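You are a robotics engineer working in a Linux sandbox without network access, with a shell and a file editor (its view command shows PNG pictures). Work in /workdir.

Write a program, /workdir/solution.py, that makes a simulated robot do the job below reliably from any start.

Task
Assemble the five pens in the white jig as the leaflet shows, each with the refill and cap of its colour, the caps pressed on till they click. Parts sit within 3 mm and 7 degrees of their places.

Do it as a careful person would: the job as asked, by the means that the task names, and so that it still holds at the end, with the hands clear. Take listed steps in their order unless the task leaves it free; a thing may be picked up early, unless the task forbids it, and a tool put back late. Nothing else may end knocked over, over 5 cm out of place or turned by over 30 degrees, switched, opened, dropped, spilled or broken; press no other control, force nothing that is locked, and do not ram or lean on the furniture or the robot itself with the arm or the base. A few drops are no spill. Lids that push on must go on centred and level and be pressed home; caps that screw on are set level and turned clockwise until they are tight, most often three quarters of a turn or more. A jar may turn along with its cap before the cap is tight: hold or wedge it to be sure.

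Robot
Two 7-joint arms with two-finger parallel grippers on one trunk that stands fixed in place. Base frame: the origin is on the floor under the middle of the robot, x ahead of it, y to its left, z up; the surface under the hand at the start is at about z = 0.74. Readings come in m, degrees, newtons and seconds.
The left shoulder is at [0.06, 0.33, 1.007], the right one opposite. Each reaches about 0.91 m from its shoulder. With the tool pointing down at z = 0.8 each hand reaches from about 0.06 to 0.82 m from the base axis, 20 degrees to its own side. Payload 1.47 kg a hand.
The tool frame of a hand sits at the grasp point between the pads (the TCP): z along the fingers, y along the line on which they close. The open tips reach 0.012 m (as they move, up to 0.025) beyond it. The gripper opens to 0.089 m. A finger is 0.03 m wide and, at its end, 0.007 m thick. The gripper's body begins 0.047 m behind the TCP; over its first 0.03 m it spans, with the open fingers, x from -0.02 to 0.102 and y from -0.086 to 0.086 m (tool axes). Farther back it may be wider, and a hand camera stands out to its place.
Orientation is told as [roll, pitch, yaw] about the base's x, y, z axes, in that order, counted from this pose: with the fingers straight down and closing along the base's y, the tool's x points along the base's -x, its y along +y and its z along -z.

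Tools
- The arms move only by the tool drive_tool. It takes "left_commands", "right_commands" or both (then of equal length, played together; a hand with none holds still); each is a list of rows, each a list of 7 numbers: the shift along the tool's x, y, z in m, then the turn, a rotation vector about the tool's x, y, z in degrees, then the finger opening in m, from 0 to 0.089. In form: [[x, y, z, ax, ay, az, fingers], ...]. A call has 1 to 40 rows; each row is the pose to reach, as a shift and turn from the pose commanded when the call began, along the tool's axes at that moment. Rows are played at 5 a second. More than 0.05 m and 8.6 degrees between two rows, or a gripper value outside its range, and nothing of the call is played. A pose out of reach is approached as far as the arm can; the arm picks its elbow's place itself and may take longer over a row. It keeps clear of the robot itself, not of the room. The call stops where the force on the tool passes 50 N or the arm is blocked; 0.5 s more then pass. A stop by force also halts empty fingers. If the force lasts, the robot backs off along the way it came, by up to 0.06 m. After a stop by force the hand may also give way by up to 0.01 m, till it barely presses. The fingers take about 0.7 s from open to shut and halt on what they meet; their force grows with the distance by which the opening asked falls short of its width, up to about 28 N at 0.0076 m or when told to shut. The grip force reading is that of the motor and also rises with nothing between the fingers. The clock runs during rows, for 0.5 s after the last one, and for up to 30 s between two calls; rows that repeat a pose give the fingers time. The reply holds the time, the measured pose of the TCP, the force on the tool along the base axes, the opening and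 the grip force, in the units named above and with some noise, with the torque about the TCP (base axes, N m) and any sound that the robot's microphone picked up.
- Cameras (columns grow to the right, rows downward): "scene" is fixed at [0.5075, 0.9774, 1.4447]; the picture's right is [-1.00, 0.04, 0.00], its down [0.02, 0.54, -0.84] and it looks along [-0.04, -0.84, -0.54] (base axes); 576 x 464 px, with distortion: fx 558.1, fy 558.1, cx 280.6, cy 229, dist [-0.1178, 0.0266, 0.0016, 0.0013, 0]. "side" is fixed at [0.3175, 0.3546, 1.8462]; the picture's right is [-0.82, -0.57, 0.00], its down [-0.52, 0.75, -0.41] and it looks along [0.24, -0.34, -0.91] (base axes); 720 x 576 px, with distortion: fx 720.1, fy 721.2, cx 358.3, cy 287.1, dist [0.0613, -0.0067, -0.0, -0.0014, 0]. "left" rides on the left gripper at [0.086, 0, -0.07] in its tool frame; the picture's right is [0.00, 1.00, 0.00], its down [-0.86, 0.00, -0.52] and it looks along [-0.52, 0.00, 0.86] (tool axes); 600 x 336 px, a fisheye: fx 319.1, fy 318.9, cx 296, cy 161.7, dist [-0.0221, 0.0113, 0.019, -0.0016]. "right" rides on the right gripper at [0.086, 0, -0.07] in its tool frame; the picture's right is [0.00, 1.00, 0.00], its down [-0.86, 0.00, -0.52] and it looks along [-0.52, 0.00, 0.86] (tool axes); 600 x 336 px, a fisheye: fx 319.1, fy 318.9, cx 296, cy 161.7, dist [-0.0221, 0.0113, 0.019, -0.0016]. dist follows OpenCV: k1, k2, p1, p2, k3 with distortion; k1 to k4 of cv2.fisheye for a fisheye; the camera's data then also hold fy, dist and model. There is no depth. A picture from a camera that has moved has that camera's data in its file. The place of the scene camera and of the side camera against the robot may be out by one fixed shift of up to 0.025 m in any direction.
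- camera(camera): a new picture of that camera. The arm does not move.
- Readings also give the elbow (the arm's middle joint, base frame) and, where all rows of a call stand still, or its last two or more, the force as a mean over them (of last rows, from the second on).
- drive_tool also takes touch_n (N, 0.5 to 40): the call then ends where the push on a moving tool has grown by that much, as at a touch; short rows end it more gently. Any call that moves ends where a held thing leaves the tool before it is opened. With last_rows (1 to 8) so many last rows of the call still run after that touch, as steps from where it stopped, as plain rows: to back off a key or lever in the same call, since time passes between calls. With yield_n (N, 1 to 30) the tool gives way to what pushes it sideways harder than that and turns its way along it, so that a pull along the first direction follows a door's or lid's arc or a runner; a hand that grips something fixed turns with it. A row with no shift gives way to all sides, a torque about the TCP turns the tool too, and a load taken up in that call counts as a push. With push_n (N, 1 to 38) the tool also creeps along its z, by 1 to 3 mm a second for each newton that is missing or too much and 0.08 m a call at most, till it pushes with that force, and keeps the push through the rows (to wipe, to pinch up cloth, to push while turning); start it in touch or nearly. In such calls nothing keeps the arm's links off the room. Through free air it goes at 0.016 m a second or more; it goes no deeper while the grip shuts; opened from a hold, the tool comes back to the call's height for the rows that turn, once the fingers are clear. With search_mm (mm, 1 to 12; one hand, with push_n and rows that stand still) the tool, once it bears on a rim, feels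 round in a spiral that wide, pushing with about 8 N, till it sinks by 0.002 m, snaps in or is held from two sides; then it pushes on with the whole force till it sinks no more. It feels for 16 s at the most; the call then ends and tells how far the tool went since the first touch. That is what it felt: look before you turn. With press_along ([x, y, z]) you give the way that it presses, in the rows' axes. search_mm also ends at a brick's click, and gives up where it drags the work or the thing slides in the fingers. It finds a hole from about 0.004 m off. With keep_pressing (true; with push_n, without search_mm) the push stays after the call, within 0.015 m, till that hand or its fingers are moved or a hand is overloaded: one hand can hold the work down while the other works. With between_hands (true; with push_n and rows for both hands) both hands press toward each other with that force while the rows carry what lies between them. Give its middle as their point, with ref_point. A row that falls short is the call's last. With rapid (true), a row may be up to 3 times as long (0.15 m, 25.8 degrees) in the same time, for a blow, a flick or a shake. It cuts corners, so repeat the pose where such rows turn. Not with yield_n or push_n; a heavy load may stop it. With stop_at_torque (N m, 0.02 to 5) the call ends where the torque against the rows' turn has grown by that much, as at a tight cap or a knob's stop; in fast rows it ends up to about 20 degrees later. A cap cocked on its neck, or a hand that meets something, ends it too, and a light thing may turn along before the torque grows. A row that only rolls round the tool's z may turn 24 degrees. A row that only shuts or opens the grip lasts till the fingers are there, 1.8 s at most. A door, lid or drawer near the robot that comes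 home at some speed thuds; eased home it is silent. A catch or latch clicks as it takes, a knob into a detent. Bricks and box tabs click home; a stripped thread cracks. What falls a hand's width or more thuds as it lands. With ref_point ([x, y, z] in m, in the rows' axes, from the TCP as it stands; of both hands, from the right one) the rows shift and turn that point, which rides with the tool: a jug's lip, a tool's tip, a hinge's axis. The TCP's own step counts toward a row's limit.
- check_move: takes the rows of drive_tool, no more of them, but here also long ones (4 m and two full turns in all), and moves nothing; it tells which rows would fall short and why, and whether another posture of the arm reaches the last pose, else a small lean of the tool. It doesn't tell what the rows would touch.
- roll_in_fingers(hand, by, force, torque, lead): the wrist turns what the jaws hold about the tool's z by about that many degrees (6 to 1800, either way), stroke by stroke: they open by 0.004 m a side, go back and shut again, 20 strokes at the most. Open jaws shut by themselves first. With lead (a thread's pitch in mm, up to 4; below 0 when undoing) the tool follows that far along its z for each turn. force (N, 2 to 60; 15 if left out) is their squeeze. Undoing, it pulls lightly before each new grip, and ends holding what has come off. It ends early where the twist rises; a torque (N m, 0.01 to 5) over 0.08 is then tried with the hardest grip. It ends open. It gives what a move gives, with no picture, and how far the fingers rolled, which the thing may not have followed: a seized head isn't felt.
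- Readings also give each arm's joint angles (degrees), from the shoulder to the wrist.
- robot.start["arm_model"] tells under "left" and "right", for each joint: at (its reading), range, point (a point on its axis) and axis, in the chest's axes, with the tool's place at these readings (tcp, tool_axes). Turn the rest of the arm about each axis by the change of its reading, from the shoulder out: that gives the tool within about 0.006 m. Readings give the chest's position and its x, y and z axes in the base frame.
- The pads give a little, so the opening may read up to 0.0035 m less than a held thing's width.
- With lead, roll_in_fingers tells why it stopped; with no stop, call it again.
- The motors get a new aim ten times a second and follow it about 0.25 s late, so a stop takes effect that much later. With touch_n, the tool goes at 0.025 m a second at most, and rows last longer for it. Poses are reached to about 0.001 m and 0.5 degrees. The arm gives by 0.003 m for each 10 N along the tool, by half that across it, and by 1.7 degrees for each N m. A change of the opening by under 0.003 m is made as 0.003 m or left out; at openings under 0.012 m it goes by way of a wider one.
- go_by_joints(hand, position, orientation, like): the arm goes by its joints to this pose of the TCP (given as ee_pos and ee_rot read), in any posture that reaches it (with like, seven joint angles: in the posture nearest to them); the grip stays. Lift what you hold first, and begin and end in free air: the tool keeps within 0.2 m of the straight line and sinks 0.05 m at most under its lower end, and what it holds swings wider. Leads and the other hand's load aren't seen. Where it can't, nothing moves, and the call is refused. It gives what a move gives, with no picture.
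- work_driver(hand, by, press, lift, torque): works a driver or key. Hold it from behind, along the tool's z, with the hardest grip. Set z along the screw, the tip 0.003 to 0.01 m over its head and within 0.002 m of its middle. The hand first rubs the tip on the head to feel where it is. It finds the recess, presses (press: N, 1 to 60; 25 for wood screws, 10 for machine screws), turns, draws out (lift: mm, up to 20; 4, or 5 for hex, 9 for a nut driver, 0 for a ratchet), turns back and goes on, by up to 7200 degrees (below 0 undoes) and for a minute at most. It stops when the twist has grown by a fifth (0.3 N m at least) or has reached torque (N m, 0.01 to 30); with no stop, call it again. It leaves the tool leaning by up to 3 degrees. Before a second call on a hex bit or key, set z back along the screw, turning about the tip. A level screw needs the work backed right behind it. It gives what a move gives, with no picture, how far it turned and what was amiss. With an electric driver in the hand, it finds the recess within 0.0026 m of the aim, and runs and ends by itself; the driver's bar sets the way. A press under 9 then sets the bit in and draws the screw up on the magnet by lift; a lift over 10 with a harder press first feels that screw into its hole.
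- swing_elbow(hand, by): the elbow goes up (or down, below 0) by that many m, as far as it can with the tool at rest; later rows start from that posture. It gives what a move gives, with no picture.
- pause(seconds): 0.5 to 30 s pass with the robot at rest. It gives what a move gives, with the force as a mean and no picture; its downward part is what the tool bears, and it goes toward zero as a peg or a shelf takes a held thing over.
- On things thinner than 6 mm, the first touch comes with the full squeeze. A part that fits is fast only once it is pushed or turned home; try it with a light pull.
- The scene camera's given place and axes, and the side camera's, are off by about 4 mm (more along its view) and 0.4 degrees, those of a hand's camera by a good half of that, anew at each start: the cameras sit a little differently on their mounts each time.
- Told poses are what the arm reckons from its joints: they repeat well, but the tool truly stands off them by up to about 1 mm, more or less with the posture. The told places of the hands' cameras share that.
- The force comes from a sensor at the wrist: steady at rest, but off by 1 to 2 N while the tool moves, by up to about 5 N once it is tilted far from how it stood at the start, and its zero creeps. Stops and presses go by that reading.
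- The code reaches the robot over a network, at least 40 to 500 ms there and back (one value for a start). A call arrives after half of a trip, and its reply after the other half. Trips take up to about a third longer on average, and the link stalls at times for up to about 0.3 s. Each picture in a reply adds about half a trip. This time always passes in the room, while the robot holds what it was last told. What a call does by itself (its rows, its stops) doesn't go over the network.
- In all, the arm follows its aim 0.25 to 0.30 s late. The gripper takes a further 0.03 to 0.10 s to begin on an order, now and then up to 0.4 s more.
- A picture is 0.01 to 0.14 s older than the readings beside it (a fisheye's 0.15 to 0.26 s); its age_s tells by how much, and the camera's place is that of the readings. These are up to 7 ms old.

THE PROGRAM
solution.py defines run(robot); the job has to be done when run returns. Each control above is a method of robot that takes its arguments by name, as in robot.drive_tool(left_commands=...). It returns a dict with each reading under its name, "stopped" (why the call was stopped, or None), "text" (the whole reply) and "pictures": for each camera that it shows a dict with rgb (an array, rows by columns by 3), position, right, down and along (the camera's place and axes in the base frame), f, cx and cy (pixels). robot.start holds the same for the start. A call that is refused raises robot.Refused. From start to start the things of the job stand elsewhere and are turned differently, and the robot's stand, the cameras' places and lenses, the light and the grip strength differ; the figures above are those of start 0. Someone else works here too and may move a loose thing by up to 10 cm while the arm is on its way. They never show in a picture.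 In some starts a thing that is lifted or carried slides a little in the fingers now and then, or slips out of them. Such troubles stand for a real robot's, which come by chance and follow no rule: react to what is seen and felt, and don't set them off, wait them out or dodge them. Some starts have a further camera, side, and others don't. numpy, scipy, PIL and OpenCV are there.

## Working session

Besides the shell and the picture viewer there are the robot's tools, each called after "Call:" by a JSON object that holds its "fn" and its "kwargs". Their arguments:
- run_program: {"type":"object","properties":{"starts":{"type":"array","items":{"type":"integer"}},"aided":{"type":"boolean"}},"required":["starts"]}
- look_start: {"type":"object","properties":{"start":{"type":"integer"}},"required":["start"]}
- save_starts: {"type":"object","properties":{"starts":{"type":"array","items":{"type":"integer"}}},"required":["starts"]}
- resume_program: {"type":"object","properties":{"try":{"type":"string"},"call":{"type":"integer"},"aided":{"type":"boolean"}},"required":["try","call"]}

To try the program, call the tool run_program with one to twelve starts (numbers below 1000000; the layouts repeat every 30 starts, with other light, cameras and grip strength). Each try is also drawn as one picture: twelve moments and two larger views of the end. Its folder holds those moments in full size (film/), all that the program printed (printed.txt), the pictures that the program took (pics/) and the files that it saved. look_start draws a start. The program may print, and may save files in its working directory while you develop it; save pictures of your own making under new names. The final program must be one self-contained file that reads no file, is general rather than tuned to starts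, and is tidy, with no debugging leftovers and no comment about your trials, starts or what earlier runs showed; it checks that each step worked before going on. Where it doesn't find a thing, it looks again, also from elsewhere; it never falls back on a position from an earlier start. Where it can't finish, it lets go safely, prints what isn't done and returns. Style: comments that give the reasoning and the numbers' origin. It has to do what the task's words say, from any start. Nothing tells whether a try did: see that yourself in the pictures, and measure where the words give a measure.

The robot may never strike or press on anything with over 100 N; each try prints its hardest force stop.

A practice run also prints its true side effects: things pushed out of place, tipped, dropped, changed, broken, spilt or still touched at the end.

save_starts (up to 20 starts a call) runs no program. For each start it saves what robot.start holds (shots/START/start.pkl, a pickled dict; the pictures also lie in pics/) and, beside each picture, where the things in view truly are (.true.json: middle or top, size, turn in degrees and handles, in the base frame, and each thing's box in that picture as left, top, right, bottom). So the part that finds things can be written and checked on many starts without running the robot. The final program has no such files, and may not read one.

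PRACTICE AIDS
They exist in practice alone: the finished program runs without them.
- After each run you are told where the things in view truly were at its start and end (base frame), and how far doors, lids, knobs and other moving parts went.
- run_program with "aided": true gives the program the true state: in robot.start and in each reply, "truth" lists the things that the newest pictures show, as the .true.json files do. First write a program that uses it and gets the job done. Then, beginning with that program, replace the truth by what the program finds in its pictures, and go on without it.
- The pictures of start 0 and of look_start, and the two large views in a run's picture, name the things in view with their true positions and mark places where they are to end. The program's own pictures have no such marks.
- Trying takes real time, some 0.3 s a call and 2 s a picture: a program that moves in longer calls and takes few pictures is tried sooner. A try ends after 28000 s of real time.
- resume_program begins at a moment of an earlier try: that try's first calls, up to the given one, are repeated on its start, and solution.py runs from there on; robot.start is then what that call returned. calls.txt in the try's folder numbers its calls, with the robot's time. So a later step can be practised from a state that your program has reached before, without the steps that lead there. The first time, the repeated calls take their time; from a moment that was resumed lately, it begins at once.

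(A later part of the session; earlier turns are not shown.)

View /workdir/tmp/a.png

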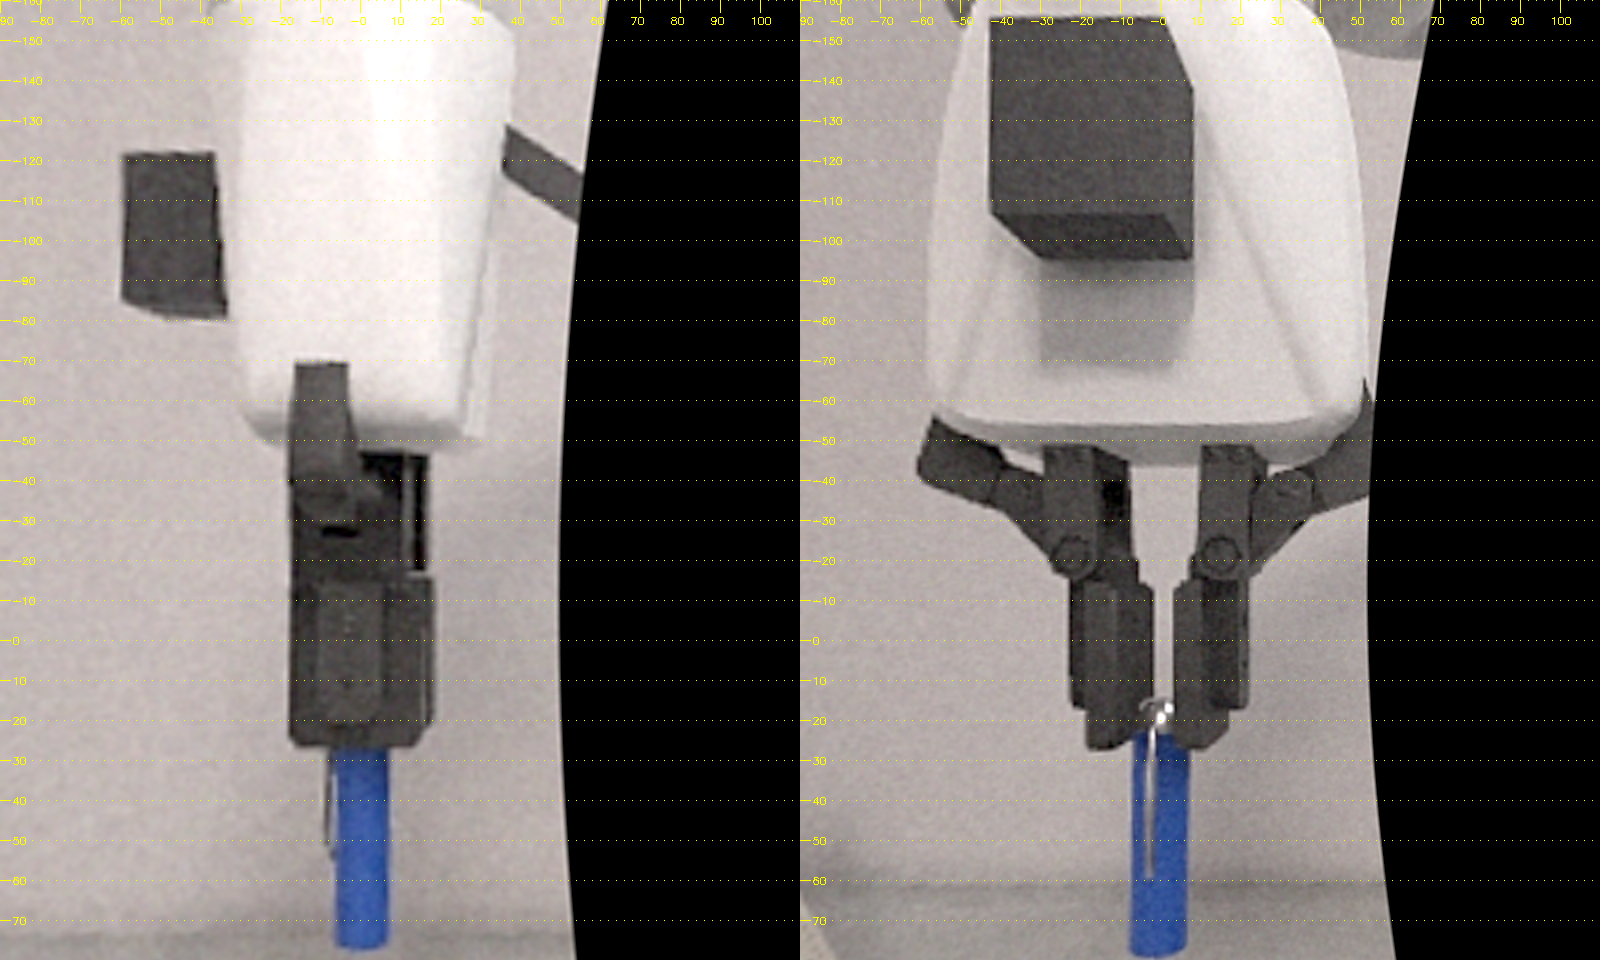

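View /workdir/tmp/b.png

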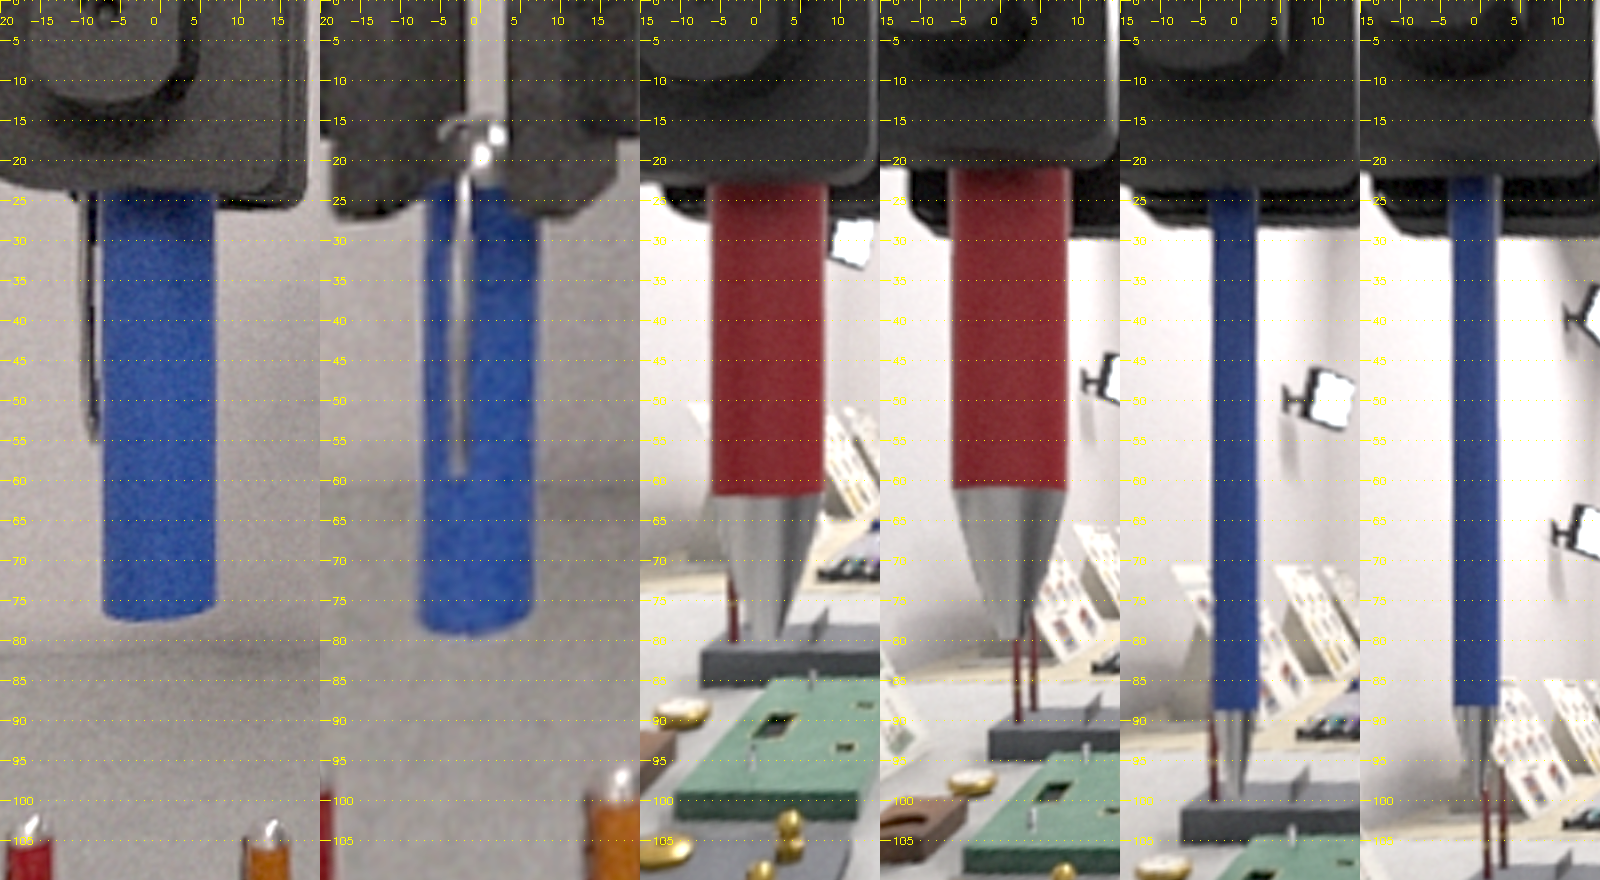

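```bash
cd /workdir && ls && cat lib0.py && cat cam0.py && cat geo1.py && cat up.py && ls runs shots/0 shots/0/pics
```

```text
cam0.py
geo1.py
geo2.py
geo3.py
lib0.py
pics
reach.py
runs
shots
solution.py
start0
tmp
up.py
import numpy as np, cv2, pickle, time
from scipy.spatial.transform import Rotation as Rot
R0=np.diag([-1.,1,-1])
def rot(rpy): return Rot.from_euler('xyz',rpy,degrees=True).as_matrix()@R0
class Arm:
    def __init__(s,robot,name,st):
        s.robot=robot; s.name=name; s.st=st; s.open=s.st['r'][name+'_opening']
        s.open=min(s.open,0.089)
    def g(s,k): return s.st['r'][s.name+'_'+k]
    @property
    def p(s): return np.array(s.g('ee_pos'))
    @property
    def R(s): return rot(s.g('ee_rot'))
    def drive(s,rows,**kw):
        r=s.robot.drive_tool(**{s.name+'_commands':[[float(v) for v in x] for x in rows]},**kw)
        s.st['r']=r
        if r['stopped']: print('stopped',r['stopped'])
        return r
    def move(s,p,R=None,op=None,step=0.04,ang=8,hold=1,**kw):
        R=s.R if R is None else R
        if op is not None: s.open=op
        d=s.R.T@(np.array(p)-s.p); rv=Rot.from_matrix(s.R.T@R).as_rotvec(degrees=True)
        n=int(max(1,np.ceil(np.linalg.norm(d)/step),np.ceil(np.linalg.norm(rv)/ang)))
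        n=min(n,40-hold)
        rows=[list(d*(i/n))+list(rv*(i/n))+[s.open] for i in list(range(1,n+1))+[n]*hold]
        return s.drive(rows,**kw)
    def grip(s,op,n=1):
        s.open=op
        return s.drive([[0,0,0,0,0,0,op]]*n)
    def pic(s,tag=None,cam=None):
        r=s.robot.camera(camera=cam or s.name)
        if tag: pickle.dump(r,open(tag+'.pkl','wb'))
        return r['pictures'][cam or s.name]
    def show(s,t=''):
        print(t,s.st['r']['time_s'],s.g('ee_pos'),s.g('ee_rot'),'F',s.g('contact_force'),'M',s.g('moment'),'op',s.g('opening'),s.g('gripper_force'))
import numpy as np, cv2, pickle
class Cam:
    def __init__(s,p):
        s.p=p; s.rgb=p['rgb']; s.C=np.array(p['position'],float)
        A=np.array([p['right'],p['down'],p['along']],float); U,_,V=np.linalg.svd(A); s.A=U@V
        s.f=np.array([p['f'],p.get('fy',p['f'])]); s.c=np.array([p['cx'],p['cy']]); s.k=np.array(p.get('dist',[0]*5),float); s.fish=p.get('model')=='fisheye'
    def proj(s,P):
        q=(np.asarray(P,float)-s.C)@s.A.T; k=s.k
        if s.fish:
            r=np.hypot(q[...,0],q[...,1])+1e-12; t=np.arctan2(r,q[...,2]); t2=t*t
            d=t*(1+t2*(k[0]+t2*(k[1]+t2*(k[2]+t2*k[3]))))
            return q[...,:2]*(d/r)[...,None]*s.f+s.c
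        x=q[...,0]/q[...,2]; y=q[...,1]/q[...,2]; r2=x*x+y*y; g=1+r2*(k[0]+r2*(k[1]+r2*k[4]))
        return np.stack([x*g+2*k[2]*x*y+k[3]*(r2+2*x*x),y*g+k[2]*(r2+2*y*y)+2*k[3]*x*y],-1)*s.f+s.c
    def ray(s,uv):
        m=(np.asarray(uv,float)-s.c)/s.f; k=s.k
        if s.fish:
            d=np.hypot(m[...,0],m[...,1])+1e-12; t=d.copy()
            for _ in range(10):
                t2=t*t; t=d/(1+t2*(k[0]+t2*(k[1]+t2*(k[2]+t2*k[3]))))
            q=np.concatenate([m*(np.sin(t)/d)[...,None],np.cos(t)[...,None]],-1)
        else:
            n=cv2.undistortPoints(m.reshape(-1,1,2),np.eye(3),k).reshape(m.shape)
            q=np.concatenate([n,np.ones(m.shape[:-1]+(1,))],-1); q/=np.linalg.norm(q,axis=-1,keepdims=True)
        return q@s.A
    def onz(s,uv,z):
        d=s.ray(uv); return s.C+d*((z-s.C[2])/d[...,2])[...,None]
    def ortho(s,z,x0,x1,y0,y1,res):
        # rows: x decreasing ; cols: y decreasing (as seen from the robot)
        X,Y=np.meshgrid(np.arange(x1,x0,-res),np.arange(y1,y0,-res),indexing='ij')
        uv=s.proj(np.stack([X,Y,np.full_like(X,z)],-1)).astype(np.float32)
        return cv2.remap(s.rgb,uv[...,0],uv[...,1],cv2.INTER_CUBIC)
def load(f):
    r=pickle.load(open(f,'rb')); return Cam(list(r['pictures'].values())[0]),r
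from cam0 import *
import glob, copy
from scipy.optimize import least_squares
from scipy.spatial.transform import Rotation as Rot
def corr(c,m):
    c=copy.copy(c); c.C=c.C+m[:3]@c.A; c.A=Rot.from_rotvec(m[3:6]).as_matrix().T@c.A; return c
def samp(c,P,img):
    uv=c.proj(P).astype(np.float32); sh=uv.shape[:-1]; uv=uv.reshape(sh[0],-1,2)
    o=cv2.remap(img,uv[...,0],uv[...,1],cv2.INTER_CUBIC,borderValue=np.nan)
    return o.reshape(sh+o.shape[2:])
def circ(c,img,P,r0,w,sign=1):
    P=np.array(P,float)
    for it in range(4):
        a=np.linspace(0,2*np.pi,48,endpoint=False); n=np.stack([np.cos(a),np.sin(a),0*a],1)
        t=np.linspace(-w,w,41)
        v=samp(c,P+n[:,None]*(r0+t)[None,:,None],img)
        if np.isnan(v).any(): return None
        g=np.maximum(sign*np.gradient(v,axis=1),0); g=np.maximum(g-0.4*g.max(1,keepdims=True),0)+1e-9
        rr=r0+(g*t).sum(1)/g.sum(1)
        A=np.c_[n[:,:2],np.ones(48)]; s=np.linalg.lstsq(A,rr,rcond=None)[0]
        P[:2]+=s[:2]
    return P,s[2],np.std(rr-A@s)
if __name__=='__main__':
  for h in 'RL':
    cs=[load(f)[0] for f in sorted(glob.glob(f'runs/005_start0/{h}J*.pkl'))]
    m=np.zeros(6); J=np.array([0.612,-0.02,0.0,0.04,0.022])
    def pts(J):
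        k=np.arange(-2,3)*J[3]; q=np.r_[np.c_[0*k,k],np.c_[0*k+J[4],k]]
        c,s=np.cos(J[2]),np.sin(J[2]); q=q@np.array([[c,s],[-s,c]])+J[:2]
        return np.c_[q,np.full(10,0.79)]
    for it in range(4):
        obs=[]
        for i,c0 in enumerate(cs):
            c=corr(c0,m); img=np.log(c.rgb.astype(np.float32).min(2)+30)
            img=c.rgb.astype(np.float32).min(2)
            for j,P in enumerate(pts(J)):
                o=circ(c,img,P,0.006 if j<5 else 0.0075,0.005 if it<1 else 0.002)
                if o and o[2]<0.0004: obs.append((i,j,c.proj(o[0]),o[1],o[2]))
        def res(x):
            cc=[corr(c,x[:6]) for c in cs]; P=pts(x[6:])
            return np.concatenate([cc[i].proj(P[j])-uv for i,j,uv,_,_ in obs])
        s=least_squares(res,np.r_[m,J],loss='soft_l1',f_scale=0.3,x_scale=0.001); m=s.x[:6]; J=s.x[6:]
        print(h,len(obs),(m[:3]*1000).round(2),np.degrees(m[3:]).round(2),J.round(5),s.fun.std())
    o=np.array([(i,j,r,e) for i,j,_,r,e in obs]); f=s.fun.reshape(-1,2)
    print('r dot',np.median(o[o[:,1]<5,2]),'hole',np.median(o[o[:,1]>=5,2]))
    for i in range(len(cs)): print(i,(o[:,0]==i).sum(),f[o[:,0]==i].mean(0).round(2),f[o[:,0]==i].std(0).round(2))
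    np.save(f'tmp/m{h}.npy',m)
import sys,pickle,cv2,numpy as np
# up.py out scale file[:x0,y0,x1,y1][:r] ...   stack crops
out=sys.argv[1]; sc=float(sys.argv[2]); ims=[]
for a in sys.argv[3:]:
    p=a.split(':')
    if p[0].endswith('pkl'):
        r=pickle.load(open(p[0],'rb')); r=r.get('pictures',{'a':r}); im=list(r.values())[0]['rgb'][...,::-1]
    else: im=cv2.imread(p[0])
    if len(p)>1 and p[1]:
        x0,y0,x1,y1=map(int,p[1].split(',')); im=im[y0:y1,x0:x1]
    if len(p)>2: im=im[::-1,::-1]
    ims.append(cv2.resize(np.ascontiguousarray(im),None,fx=sc,fy=sc,interpolation=cv2.INTER_CUBIC))
w=max(i.shape[1] for i in ims); h=max(i.shape[0] for i in ims)
nc=max(1,min(len(ims),1900//w)); nr=-(-len(ims)//nc)
W=np.zeros((nr*h,nc*w,3),np.uint8)
for k,i in enumerate(ims): W[k//nc*h:k//nc*h+i.shape[0],k%nc*w:k%nc*w+i.shape[1]]=i
cv2.imwrite(out,W)
runs:
003_start0
004_start0
005_start0
006_start0
007_start0
008_start0
009_start0
010_start0

shots/0:
pics
start.pkl

shots/0/pics:
000_left.json
000_left.png
000_left.true.json
000_right.json
000_right.png
000_right.true.json
000_scene.json
000_scene.png
000_scene.true.json
000_side.json
000_side.png
000_side.true.json
```

View /workdir/start0/pics/000_scene.png

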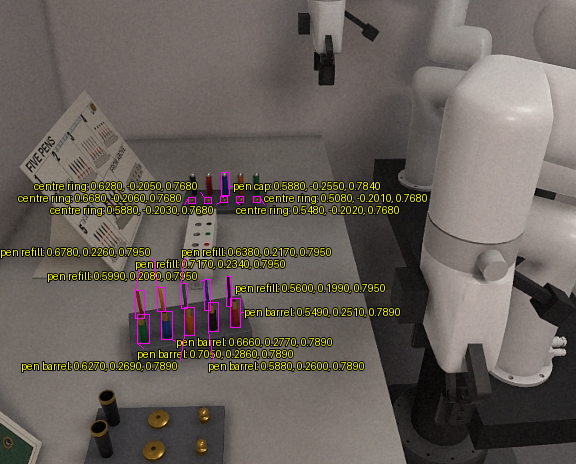

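View /workdir/start0/pics/000_side.png

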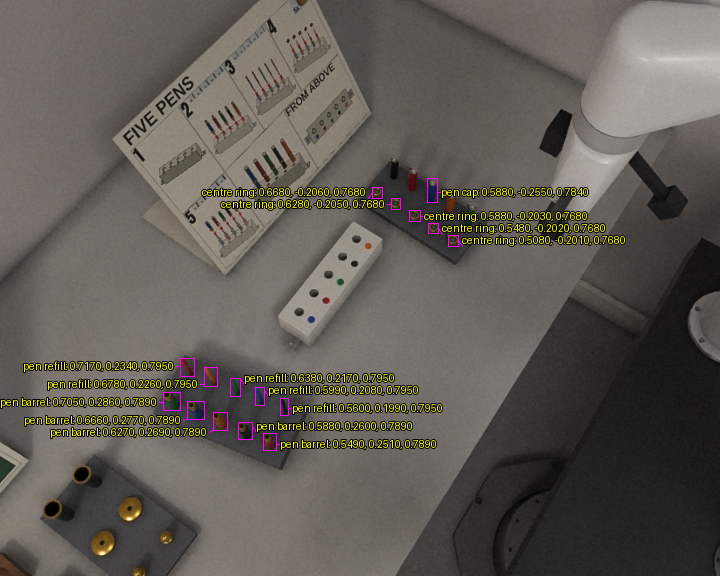

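```bash
cd /workdir && ls runs/005_start0 runs/006_start0 runs/007_start0 runs/008_start0 runs/004_start0 runs/010_start0 | head -220 | tr '\n' ' '; cat reach.py; cat solution.py
```

```text
runs/004_start0: b0.pkl b1.pkl b2.pkl b3.pkl b4.pkl b5.pkl b6.pkl calls.txt film film.png pics printed.txt r1.pkl r2.pkl r3.pkl r4.pkl r5.pkl r6.pkl solution.py  runs/005_start0: LJ00.pkl LJ01.pkl LJ02.pkl LJ03.pkl LJ04.pkl LJ05.pkl LJ06.pkl LJ07.pkl LJ08.pkl LJ09.pkl LJ10.pkl LJ11.pkl LR00.pkl LR01.pkl LR02.pkl LR03.pkl LR04.pkl LR05.pkl LR06.pkl LR07.pkl LR08.pkl RJ00.pkl RJ01.pkl RJ02.pkl RJ03.pkl RJ04.pkl RJ05.pkl RJ06.pkl RJ07.pkl RJ08.pkl RJ09.pkl RJ10.pkl RJ11.pkl RR00.pkl RR01.pkl RR02.pkl RR03.pkl RR04.pkl RR05.pkl RR06.pkl RR07.pkl RR08.pkl calls.txt film film.png pics printed.txt solution.py  runs/006_start0: bh-1.pkl bh0.pkl bh1.pkl bh2.pkl bi-1.pkl bi0.pkl bi1.pkl bi2.pkl calls.txt film film.png pics printed.txt rh-1.pkl rh0.pkl rh1.pkl rh2.pkl ri-1.pkl ri0.pkl ri1.pkl ri2.pkl solution.py  runs/007_start0: calls.txt film film.png g0-1.pkl g00.pkl g01.pkl g02.pkl g1-1.pkl g10.pkl g11.pkl g12.pkl g2-1.pkl g20.pkl g21.pkl g22.pkl g3-1.pkl g30.pkl g31.pkl g32.pkl g42.pkl g5-1.pkl g50.pkl g51.pkl g52.pkl g6-1.pkl g60.pkl g61.pkl g62.pkl pics printed.txt solution.py  runs/008_start0: c0-1.pkl c00.pkl c01.pkl c02.pkl c1-1.pkl c10.pkl c11.pkl c12.pkl c2-1.pkl c20.pkl c21.pkl c22.pkl c3-1.pkl c30.pkl c31.pkl c32.pkl c4-1.pkl c40.pkl c41.pkl c42.pkl c5-1.pkl c50.pkl c51.pkl c52.pkl c6-1.pkl c60.pkl c61.pkl c62.pkl calls.txt film film.png pics printed.txt solution.py  runs/010_start0: calls.txt film film.png pics printed.txt s0.pkl s1.pkl s2.pkl s3.pkl s4.pkl solution.py from cam0 import *
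import json,glob
def find_jig(c):
    res=0.002; x0,x1,y0,y1=0.35,0.85,-0.3,0.35
    o=c.ortho(0.79,x0,x1,y0,y1,res).astype(np.float32).min(2)
    s=cv2.GaussianBlur(o,(0,0),1.2); bg=cv2.morphologyEx(s,cv2.MORPH_CLOSE,cv2.getStructuringElement(cv2.MORPH_ELLIPSE,(11,11)))
    d=(bg-s)
    best=None
    T=[]
    for k in range(-2,3):
        for dx in (0,12):
            T.append(np.roll(d,(-dx,-k*20),(0,1)))
    T=np.sort(np.array(T),0); sc=T[:7].mean(0)
    i=np.unravel_index(sc.argmax(),sc.shape)
    return sc.max(),x1-i[0]*res,y1-i[1]*res
out={}
for s in range(30):
    d=pickle.load(open(f'shots/{s}/start.pkl','rb'))
    r=[find_jig(Cam(d['pictures'][n])) for n in ('right','left')]
    b=max(r)
    th={}
    for f in glob.glob(f'shots/{s}/pics/*.true.json'):
        for t in json.load(open(f))['things']: th[(t['name'],tuple(t['centre']))]=t
    P=lambda n:np.array([k[1] for k in th if k[0]==n])[:,:2]
    H=np.array([[b[1],b[2]+0.04*k] for k in range(-2,3)])
    SL=np.array([.06,.33]);SR=np.array([.06,-.33]); D=lambda p,S:np.linalg.norm(p-S,axis=1)
    print(s,np.round(b,3),'L hole %.3f R hole %.3f  bar %.3f ref %.3f ring %.3f'%(D(H,SL).max(),D(H,SR).max(),D(P('pen barrel'),SL).max(),D(P('pen refill'),SL).max(),D(P('centre ring'),SR).max()))
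    out[s]=b[1:]
pickle.dump(out,open('tmp/jigs.pkl','wb'))
import numpy as np, cv2, pickle, time
from scipy.spatial.transform import Rotation as Rot
R0=np.diag([-1.,1,-1])
def rot(rpy): return Rot.from_euler('xyz',rpy,degrees=True).as_matrix()@R0
class Arm:
    def __init__(s,robot,name,st):
        s.robot=robot; s.name=name; s.st=st; s.open=s.st['r'][name+'_opening']
        s.open=min(s.open,0.089)
    def g(s,k): return s.st['r'][s.name+'_'+k]
    @property
    def p(s): return np.array(s.g('ee_pos'))
    @property
    def R(s): return rot(s.g('ee_rot'))
    def drive(s,rows,**kw):
        r=s.robot.drive_tool(**{s.name+'_commands':[[float(v) for v in x] for x in rows]},**kw)
        s.st['r']=r
        if r['stopped']: print('stopped',r['stopped'])
        return r
    def move(s,p,R=None,op=None,step=0.04,ang=8,hold=1,**kw):
        R=s.R if R is None else R
        if op is not None: s.open=op
        d=s.R.T@(np.array(p)-s.p); rv=Rot.from_matrix(s.R.T@R).as_rotvec(degrees=True)
        n=int(max(1,np.ceil(np.linalg.norm(d)/step),np.ceil(np.linalg.norm(rv)/ang)))
        n=min(n,40-hold)
        rows=[list(d*(i/n))+list(rv*(i/n))+[s.open] for i in list(range(1,n+1))+[n]*hold]
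        return s.drive(rows,**kw)
    def grip(s,op,n=1):
        s.open=op
        return s.drive([[0,0,0,0,0,0,op]]*n)
    def pic(s,tag=None,cam=None):
        r=s.robot.camera(camera=cam or s.name)
        if tag: pickle.dump(r,open(tag+'.pkl','wb'))
        return r['pictures'][cam or s.name]
    def show(s,t=''):
        print(t,s.st['r']['time_s'],s.g('ee_pos'),s.g('ee_rot'),'F',s.g('contact_force'),'M',s.g('moment'),'op',s.g('opening'),s.g('gripper_force'))
def run(robot):
    st={'r':robot.start}
    L=Arm(robot,'left',st); R=Arm(robot,'right',st)
    def go(A,p,Rm,**k): A.move(p,Rm,hold=3,**k)
    def shot(A,tag):
        p=A.pic(); pickle.dump(dict(pictures={A.name:p},r={k:v for k,v in st['r'].items() if k!='pictures'}),open(tag+'.pkl','wb'))
    Y=rot([0,0,-2])
    p=(0.5855,-0.2543)
    go(R,[*p,0.9],Y,op=0.028); go(R,[*p,0.83],Y); go(R,[*p,0.83],Y); R.grip(0); R.show(); go(R,[*p,0.95],Y,step=0.02)
    go(R,[0.52,-0.05,1.02],rot([0,0,0]))
    go(L,[0.5,0.35,1.05],rot([0,0,-30]),op=0.089)
    go(L,[0.55,0.20,1.05],rot([-85,0,0]),op=0.089,ang=5); L.show(); shot(L,'s0')
    go(L,[0.57,0.0,0.975],rot([-88,0,0]),op=0.089,ang=5); L.show(); shot(L,'s1')
    go(L,[0.55,0.20,1.05],rot([-85,0,0]),op=0.089,ang=5)
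    go(R,[0.52,-0.05,1.02],rot([0,0,-90])); shot(L,'s2')
    go(R,[0.52,-0.05,1.02],rot([0,0,-270+90])); 
    go(R,[0.52,-0.05,1.02],rot([0,0,-270])); R.show(); shot(L,'s3')
    go(L,[0.55,0.08,1.03],rot([-88,0,0]),op=0.089,ang=5); L.show(); shot(L,'s4')
    go(L,[0.55,0.30,1.05],rot([-85,0,0]),op=0.089,ang=5)
    go(R,[0.52,-0.05,1.02],rot([0,0,-140])); go(R,[*p,0.95],Y); go(R,[*p,0.86],Y); go(R,[*p,0.86],Y); R.move([*p,0.829],Y,touch_n=3,step=0.003); R.grip(0.028); go(R,[*p,0.95],Y)
```

```bash
cd /workdir && python3 up.py tmp/a.png 1 $(ls runs/005_start0/LR*.pkl | head -6) $(ls runs/005_start0/RR*.pkl | head -6)
```

```text
(no output)
```

View /workdir/tmp/a.png

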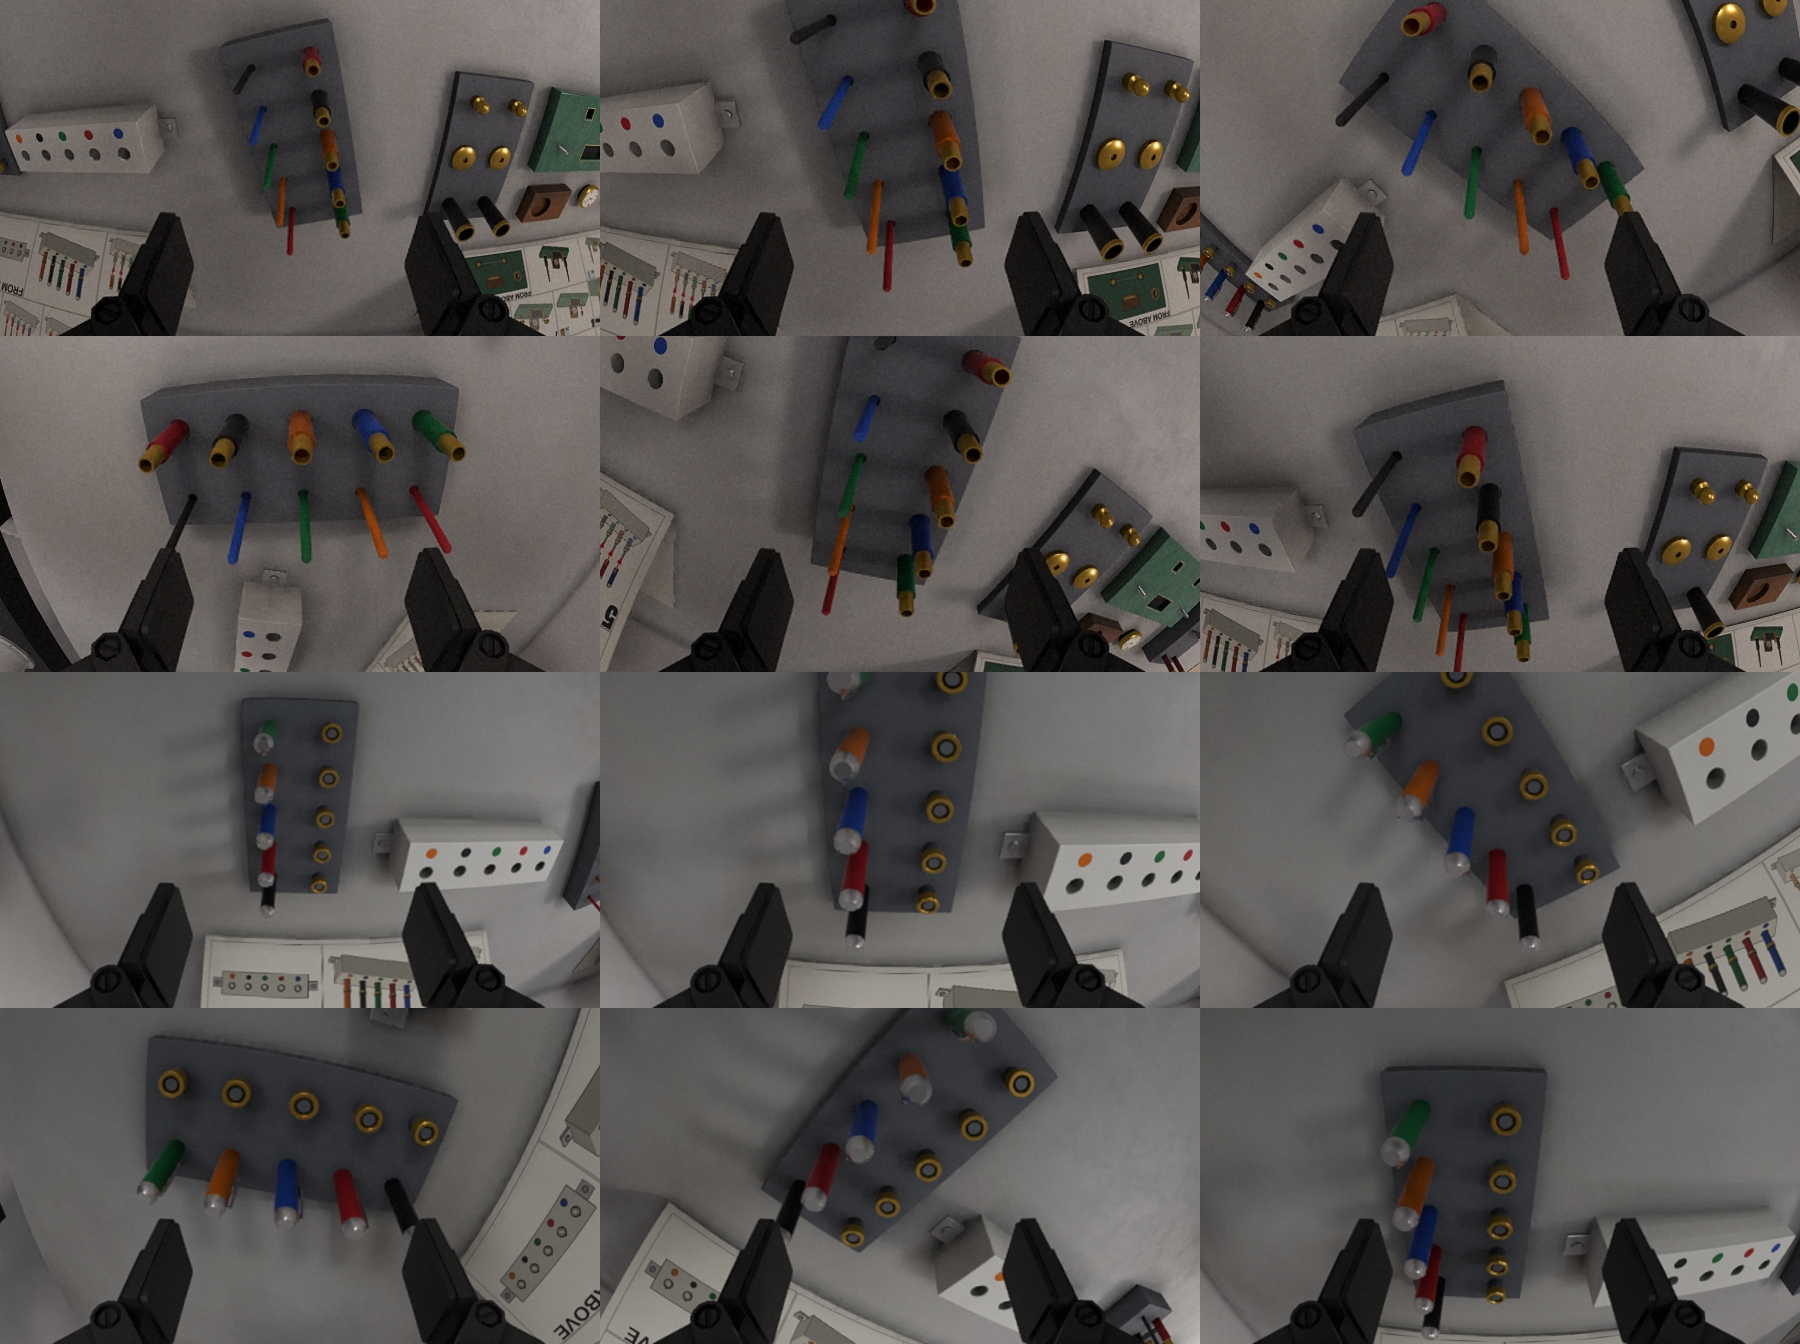

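```bash
cd /workdir && cat runs/008_start0/solution.py | sed -n '/^def run/,$p'; cat runs/007_start0/solution.py | sed -n '/^def run/,$p'; python3 up.py tmp/a.png 2 runs/006_start0/bh0.pkl:150,100,450,336 runs/006_start0/bi0.pkl:150,100,450,336 runs/006_start0/rh0.pkl:150,100,450,336 runs/006_start0/ri0.pkl:150,100,450,336 runs/007_start0/g{0,1,2,3,5,6}1.pkl:150,100,450,336; python3 up.py tmp/b.png 2 runs/008_start0/c{0,1,2,3,4,5,6}1.pkl:150,100,450,336
```

```text
def run(robot):
    st={'r':robot.start}
    L=Arm(robot,'left',st); R=Arm(robot,'right',st)
    def go(A,p,Rm,**k):
        A.move(p,Rm,hold=2,**k)
    def fine(A,p,Rm):
        A.move(p,Rm,hold=2)
        for i in range(2):
            if np.linalg.norm(A.p-p)>0.0002: A.move(p,Rm,hold=2)
    def extra(r): print({a:b for a,b in r.items() if not a.startswith(('left','right','chest','text','truth','pictures','stopped'))})
    Y=rot([0,0,-2]); YJ=rot([0,0,0])
    cap={0:(0.506,-0.2525),2:(0.5855,-0.2543),1:(0.625,-0.2553),-1:(0.665,-0.2565)}
    hole=lambda k:np.array((0.6372,-0.02+0.04*k))
    go(R,[0.51,-0.25,0.95],Y,op=0.028)
    for k,off in zip((0,1,-1,2),((0,0),(0.001,0),(0,0.002),(0,-0.0015))):
        p=cap[k]
        go(R,[*p,0.87],Y); R.pic(f'c0{k}'); fine(R,[*p,0.812],Y); R.pic(f'c1{k}'); R.grip(0.0); R.show('cap held')
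        go(R,[*p,0.96],Y,step=0.02); R.pic(f'c2{k}')
        h=hole(k)+off
        go(R,[*h,0.96],YJ); fine(R,[*h,0.925],YJ); R.pic(f'c3{k}'); R.show('hover')
        r=R.move([*h,0.875],YJ,touch_n=3,step=0.002); R.show('cap down'); extra(r)
        R.pic(f'c4{k}')
        for i in range(6):
            r=R.drive([[0,0,0.002,0,0,0,0]]*3); R.show('push'); extra(r)
            if R.g('contact_force')[2]>22: break
        R.pic(f'c5{k}')
        R.drive([[0,0,-0.005,0,0,0,0]]*3); R.show('back')
        R.grip(0.028); go(R,[*h,0.96],YJ); R.pic(f'c6{k}'); go(R,[0.55,-0.25,0.96],Y)
def run(robot):
    st={'r':robot.start}
    L=Arm(robot,'left',st); R=Arm(robot,'right',st)
    def go(A,p,Rm,**k):
        A.move(p,Rm,hold=2,**k)
    def fine(A,p,Rm):
        A.move(p,Rm,hold=2)
        for i in range(2):
            if np.linalg.norm(A.p-p)>0.0002: A.move(p,Rm,hold=2)
    Y=rot([0,0,-2]); YJ=rot([0,0,0])
    ring=[(0.5075,-0.2005),(0.5473,-0.2013),(0.587,-0.2022),(0.6265,-0.2033)]
    hole=lambda k:np.array((0.6372,-0.02+0.04*k))
    go(R,[0.51,-0.2,0.95],Y,op=0.028)
    for k,p,off in zip((-1,0,1,2),ring,((0,0),(0.0008,0),(0,0.0015),(0.0025,0))):
        go(R,[*p,0.84],Y); R.pic(f'g0{k}'); fine(R,[*p,0.790],Y); R.pic(f'g1{k}'); R.grip(0.0); R.show('ring held')
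        go(R,[*p,0.92],Y,step=0.02); R.pic(f'g2{k}')
        h=hole(k)+off
        go(R,[*h,0.92],YJ); fine(R,[*h,0.868],YJ); R.pic(f'g3{k}'); R.show('hover')
        R.move([*h,0.835],YJ,touch_n=3,step=0.002); R.show('ring down')
        if R.p[2]>0.845:
            R.pic(f'g4{k}')
            r=R.drive([[0,0,0,0,0,0,0]]*2,push_n=6,search_mm=4); R.show('search'); print({a:b for a,b in r.items() if not a.startswith(('left','right','chest','text','truth'))})
        R.pic(f'g5{k}')
        R.grip(0.028); go(R,[*h,0.92],YJ); R.pic(f'g6{k}'); go(R,[0.55,-0.2,0.92],Y)
```

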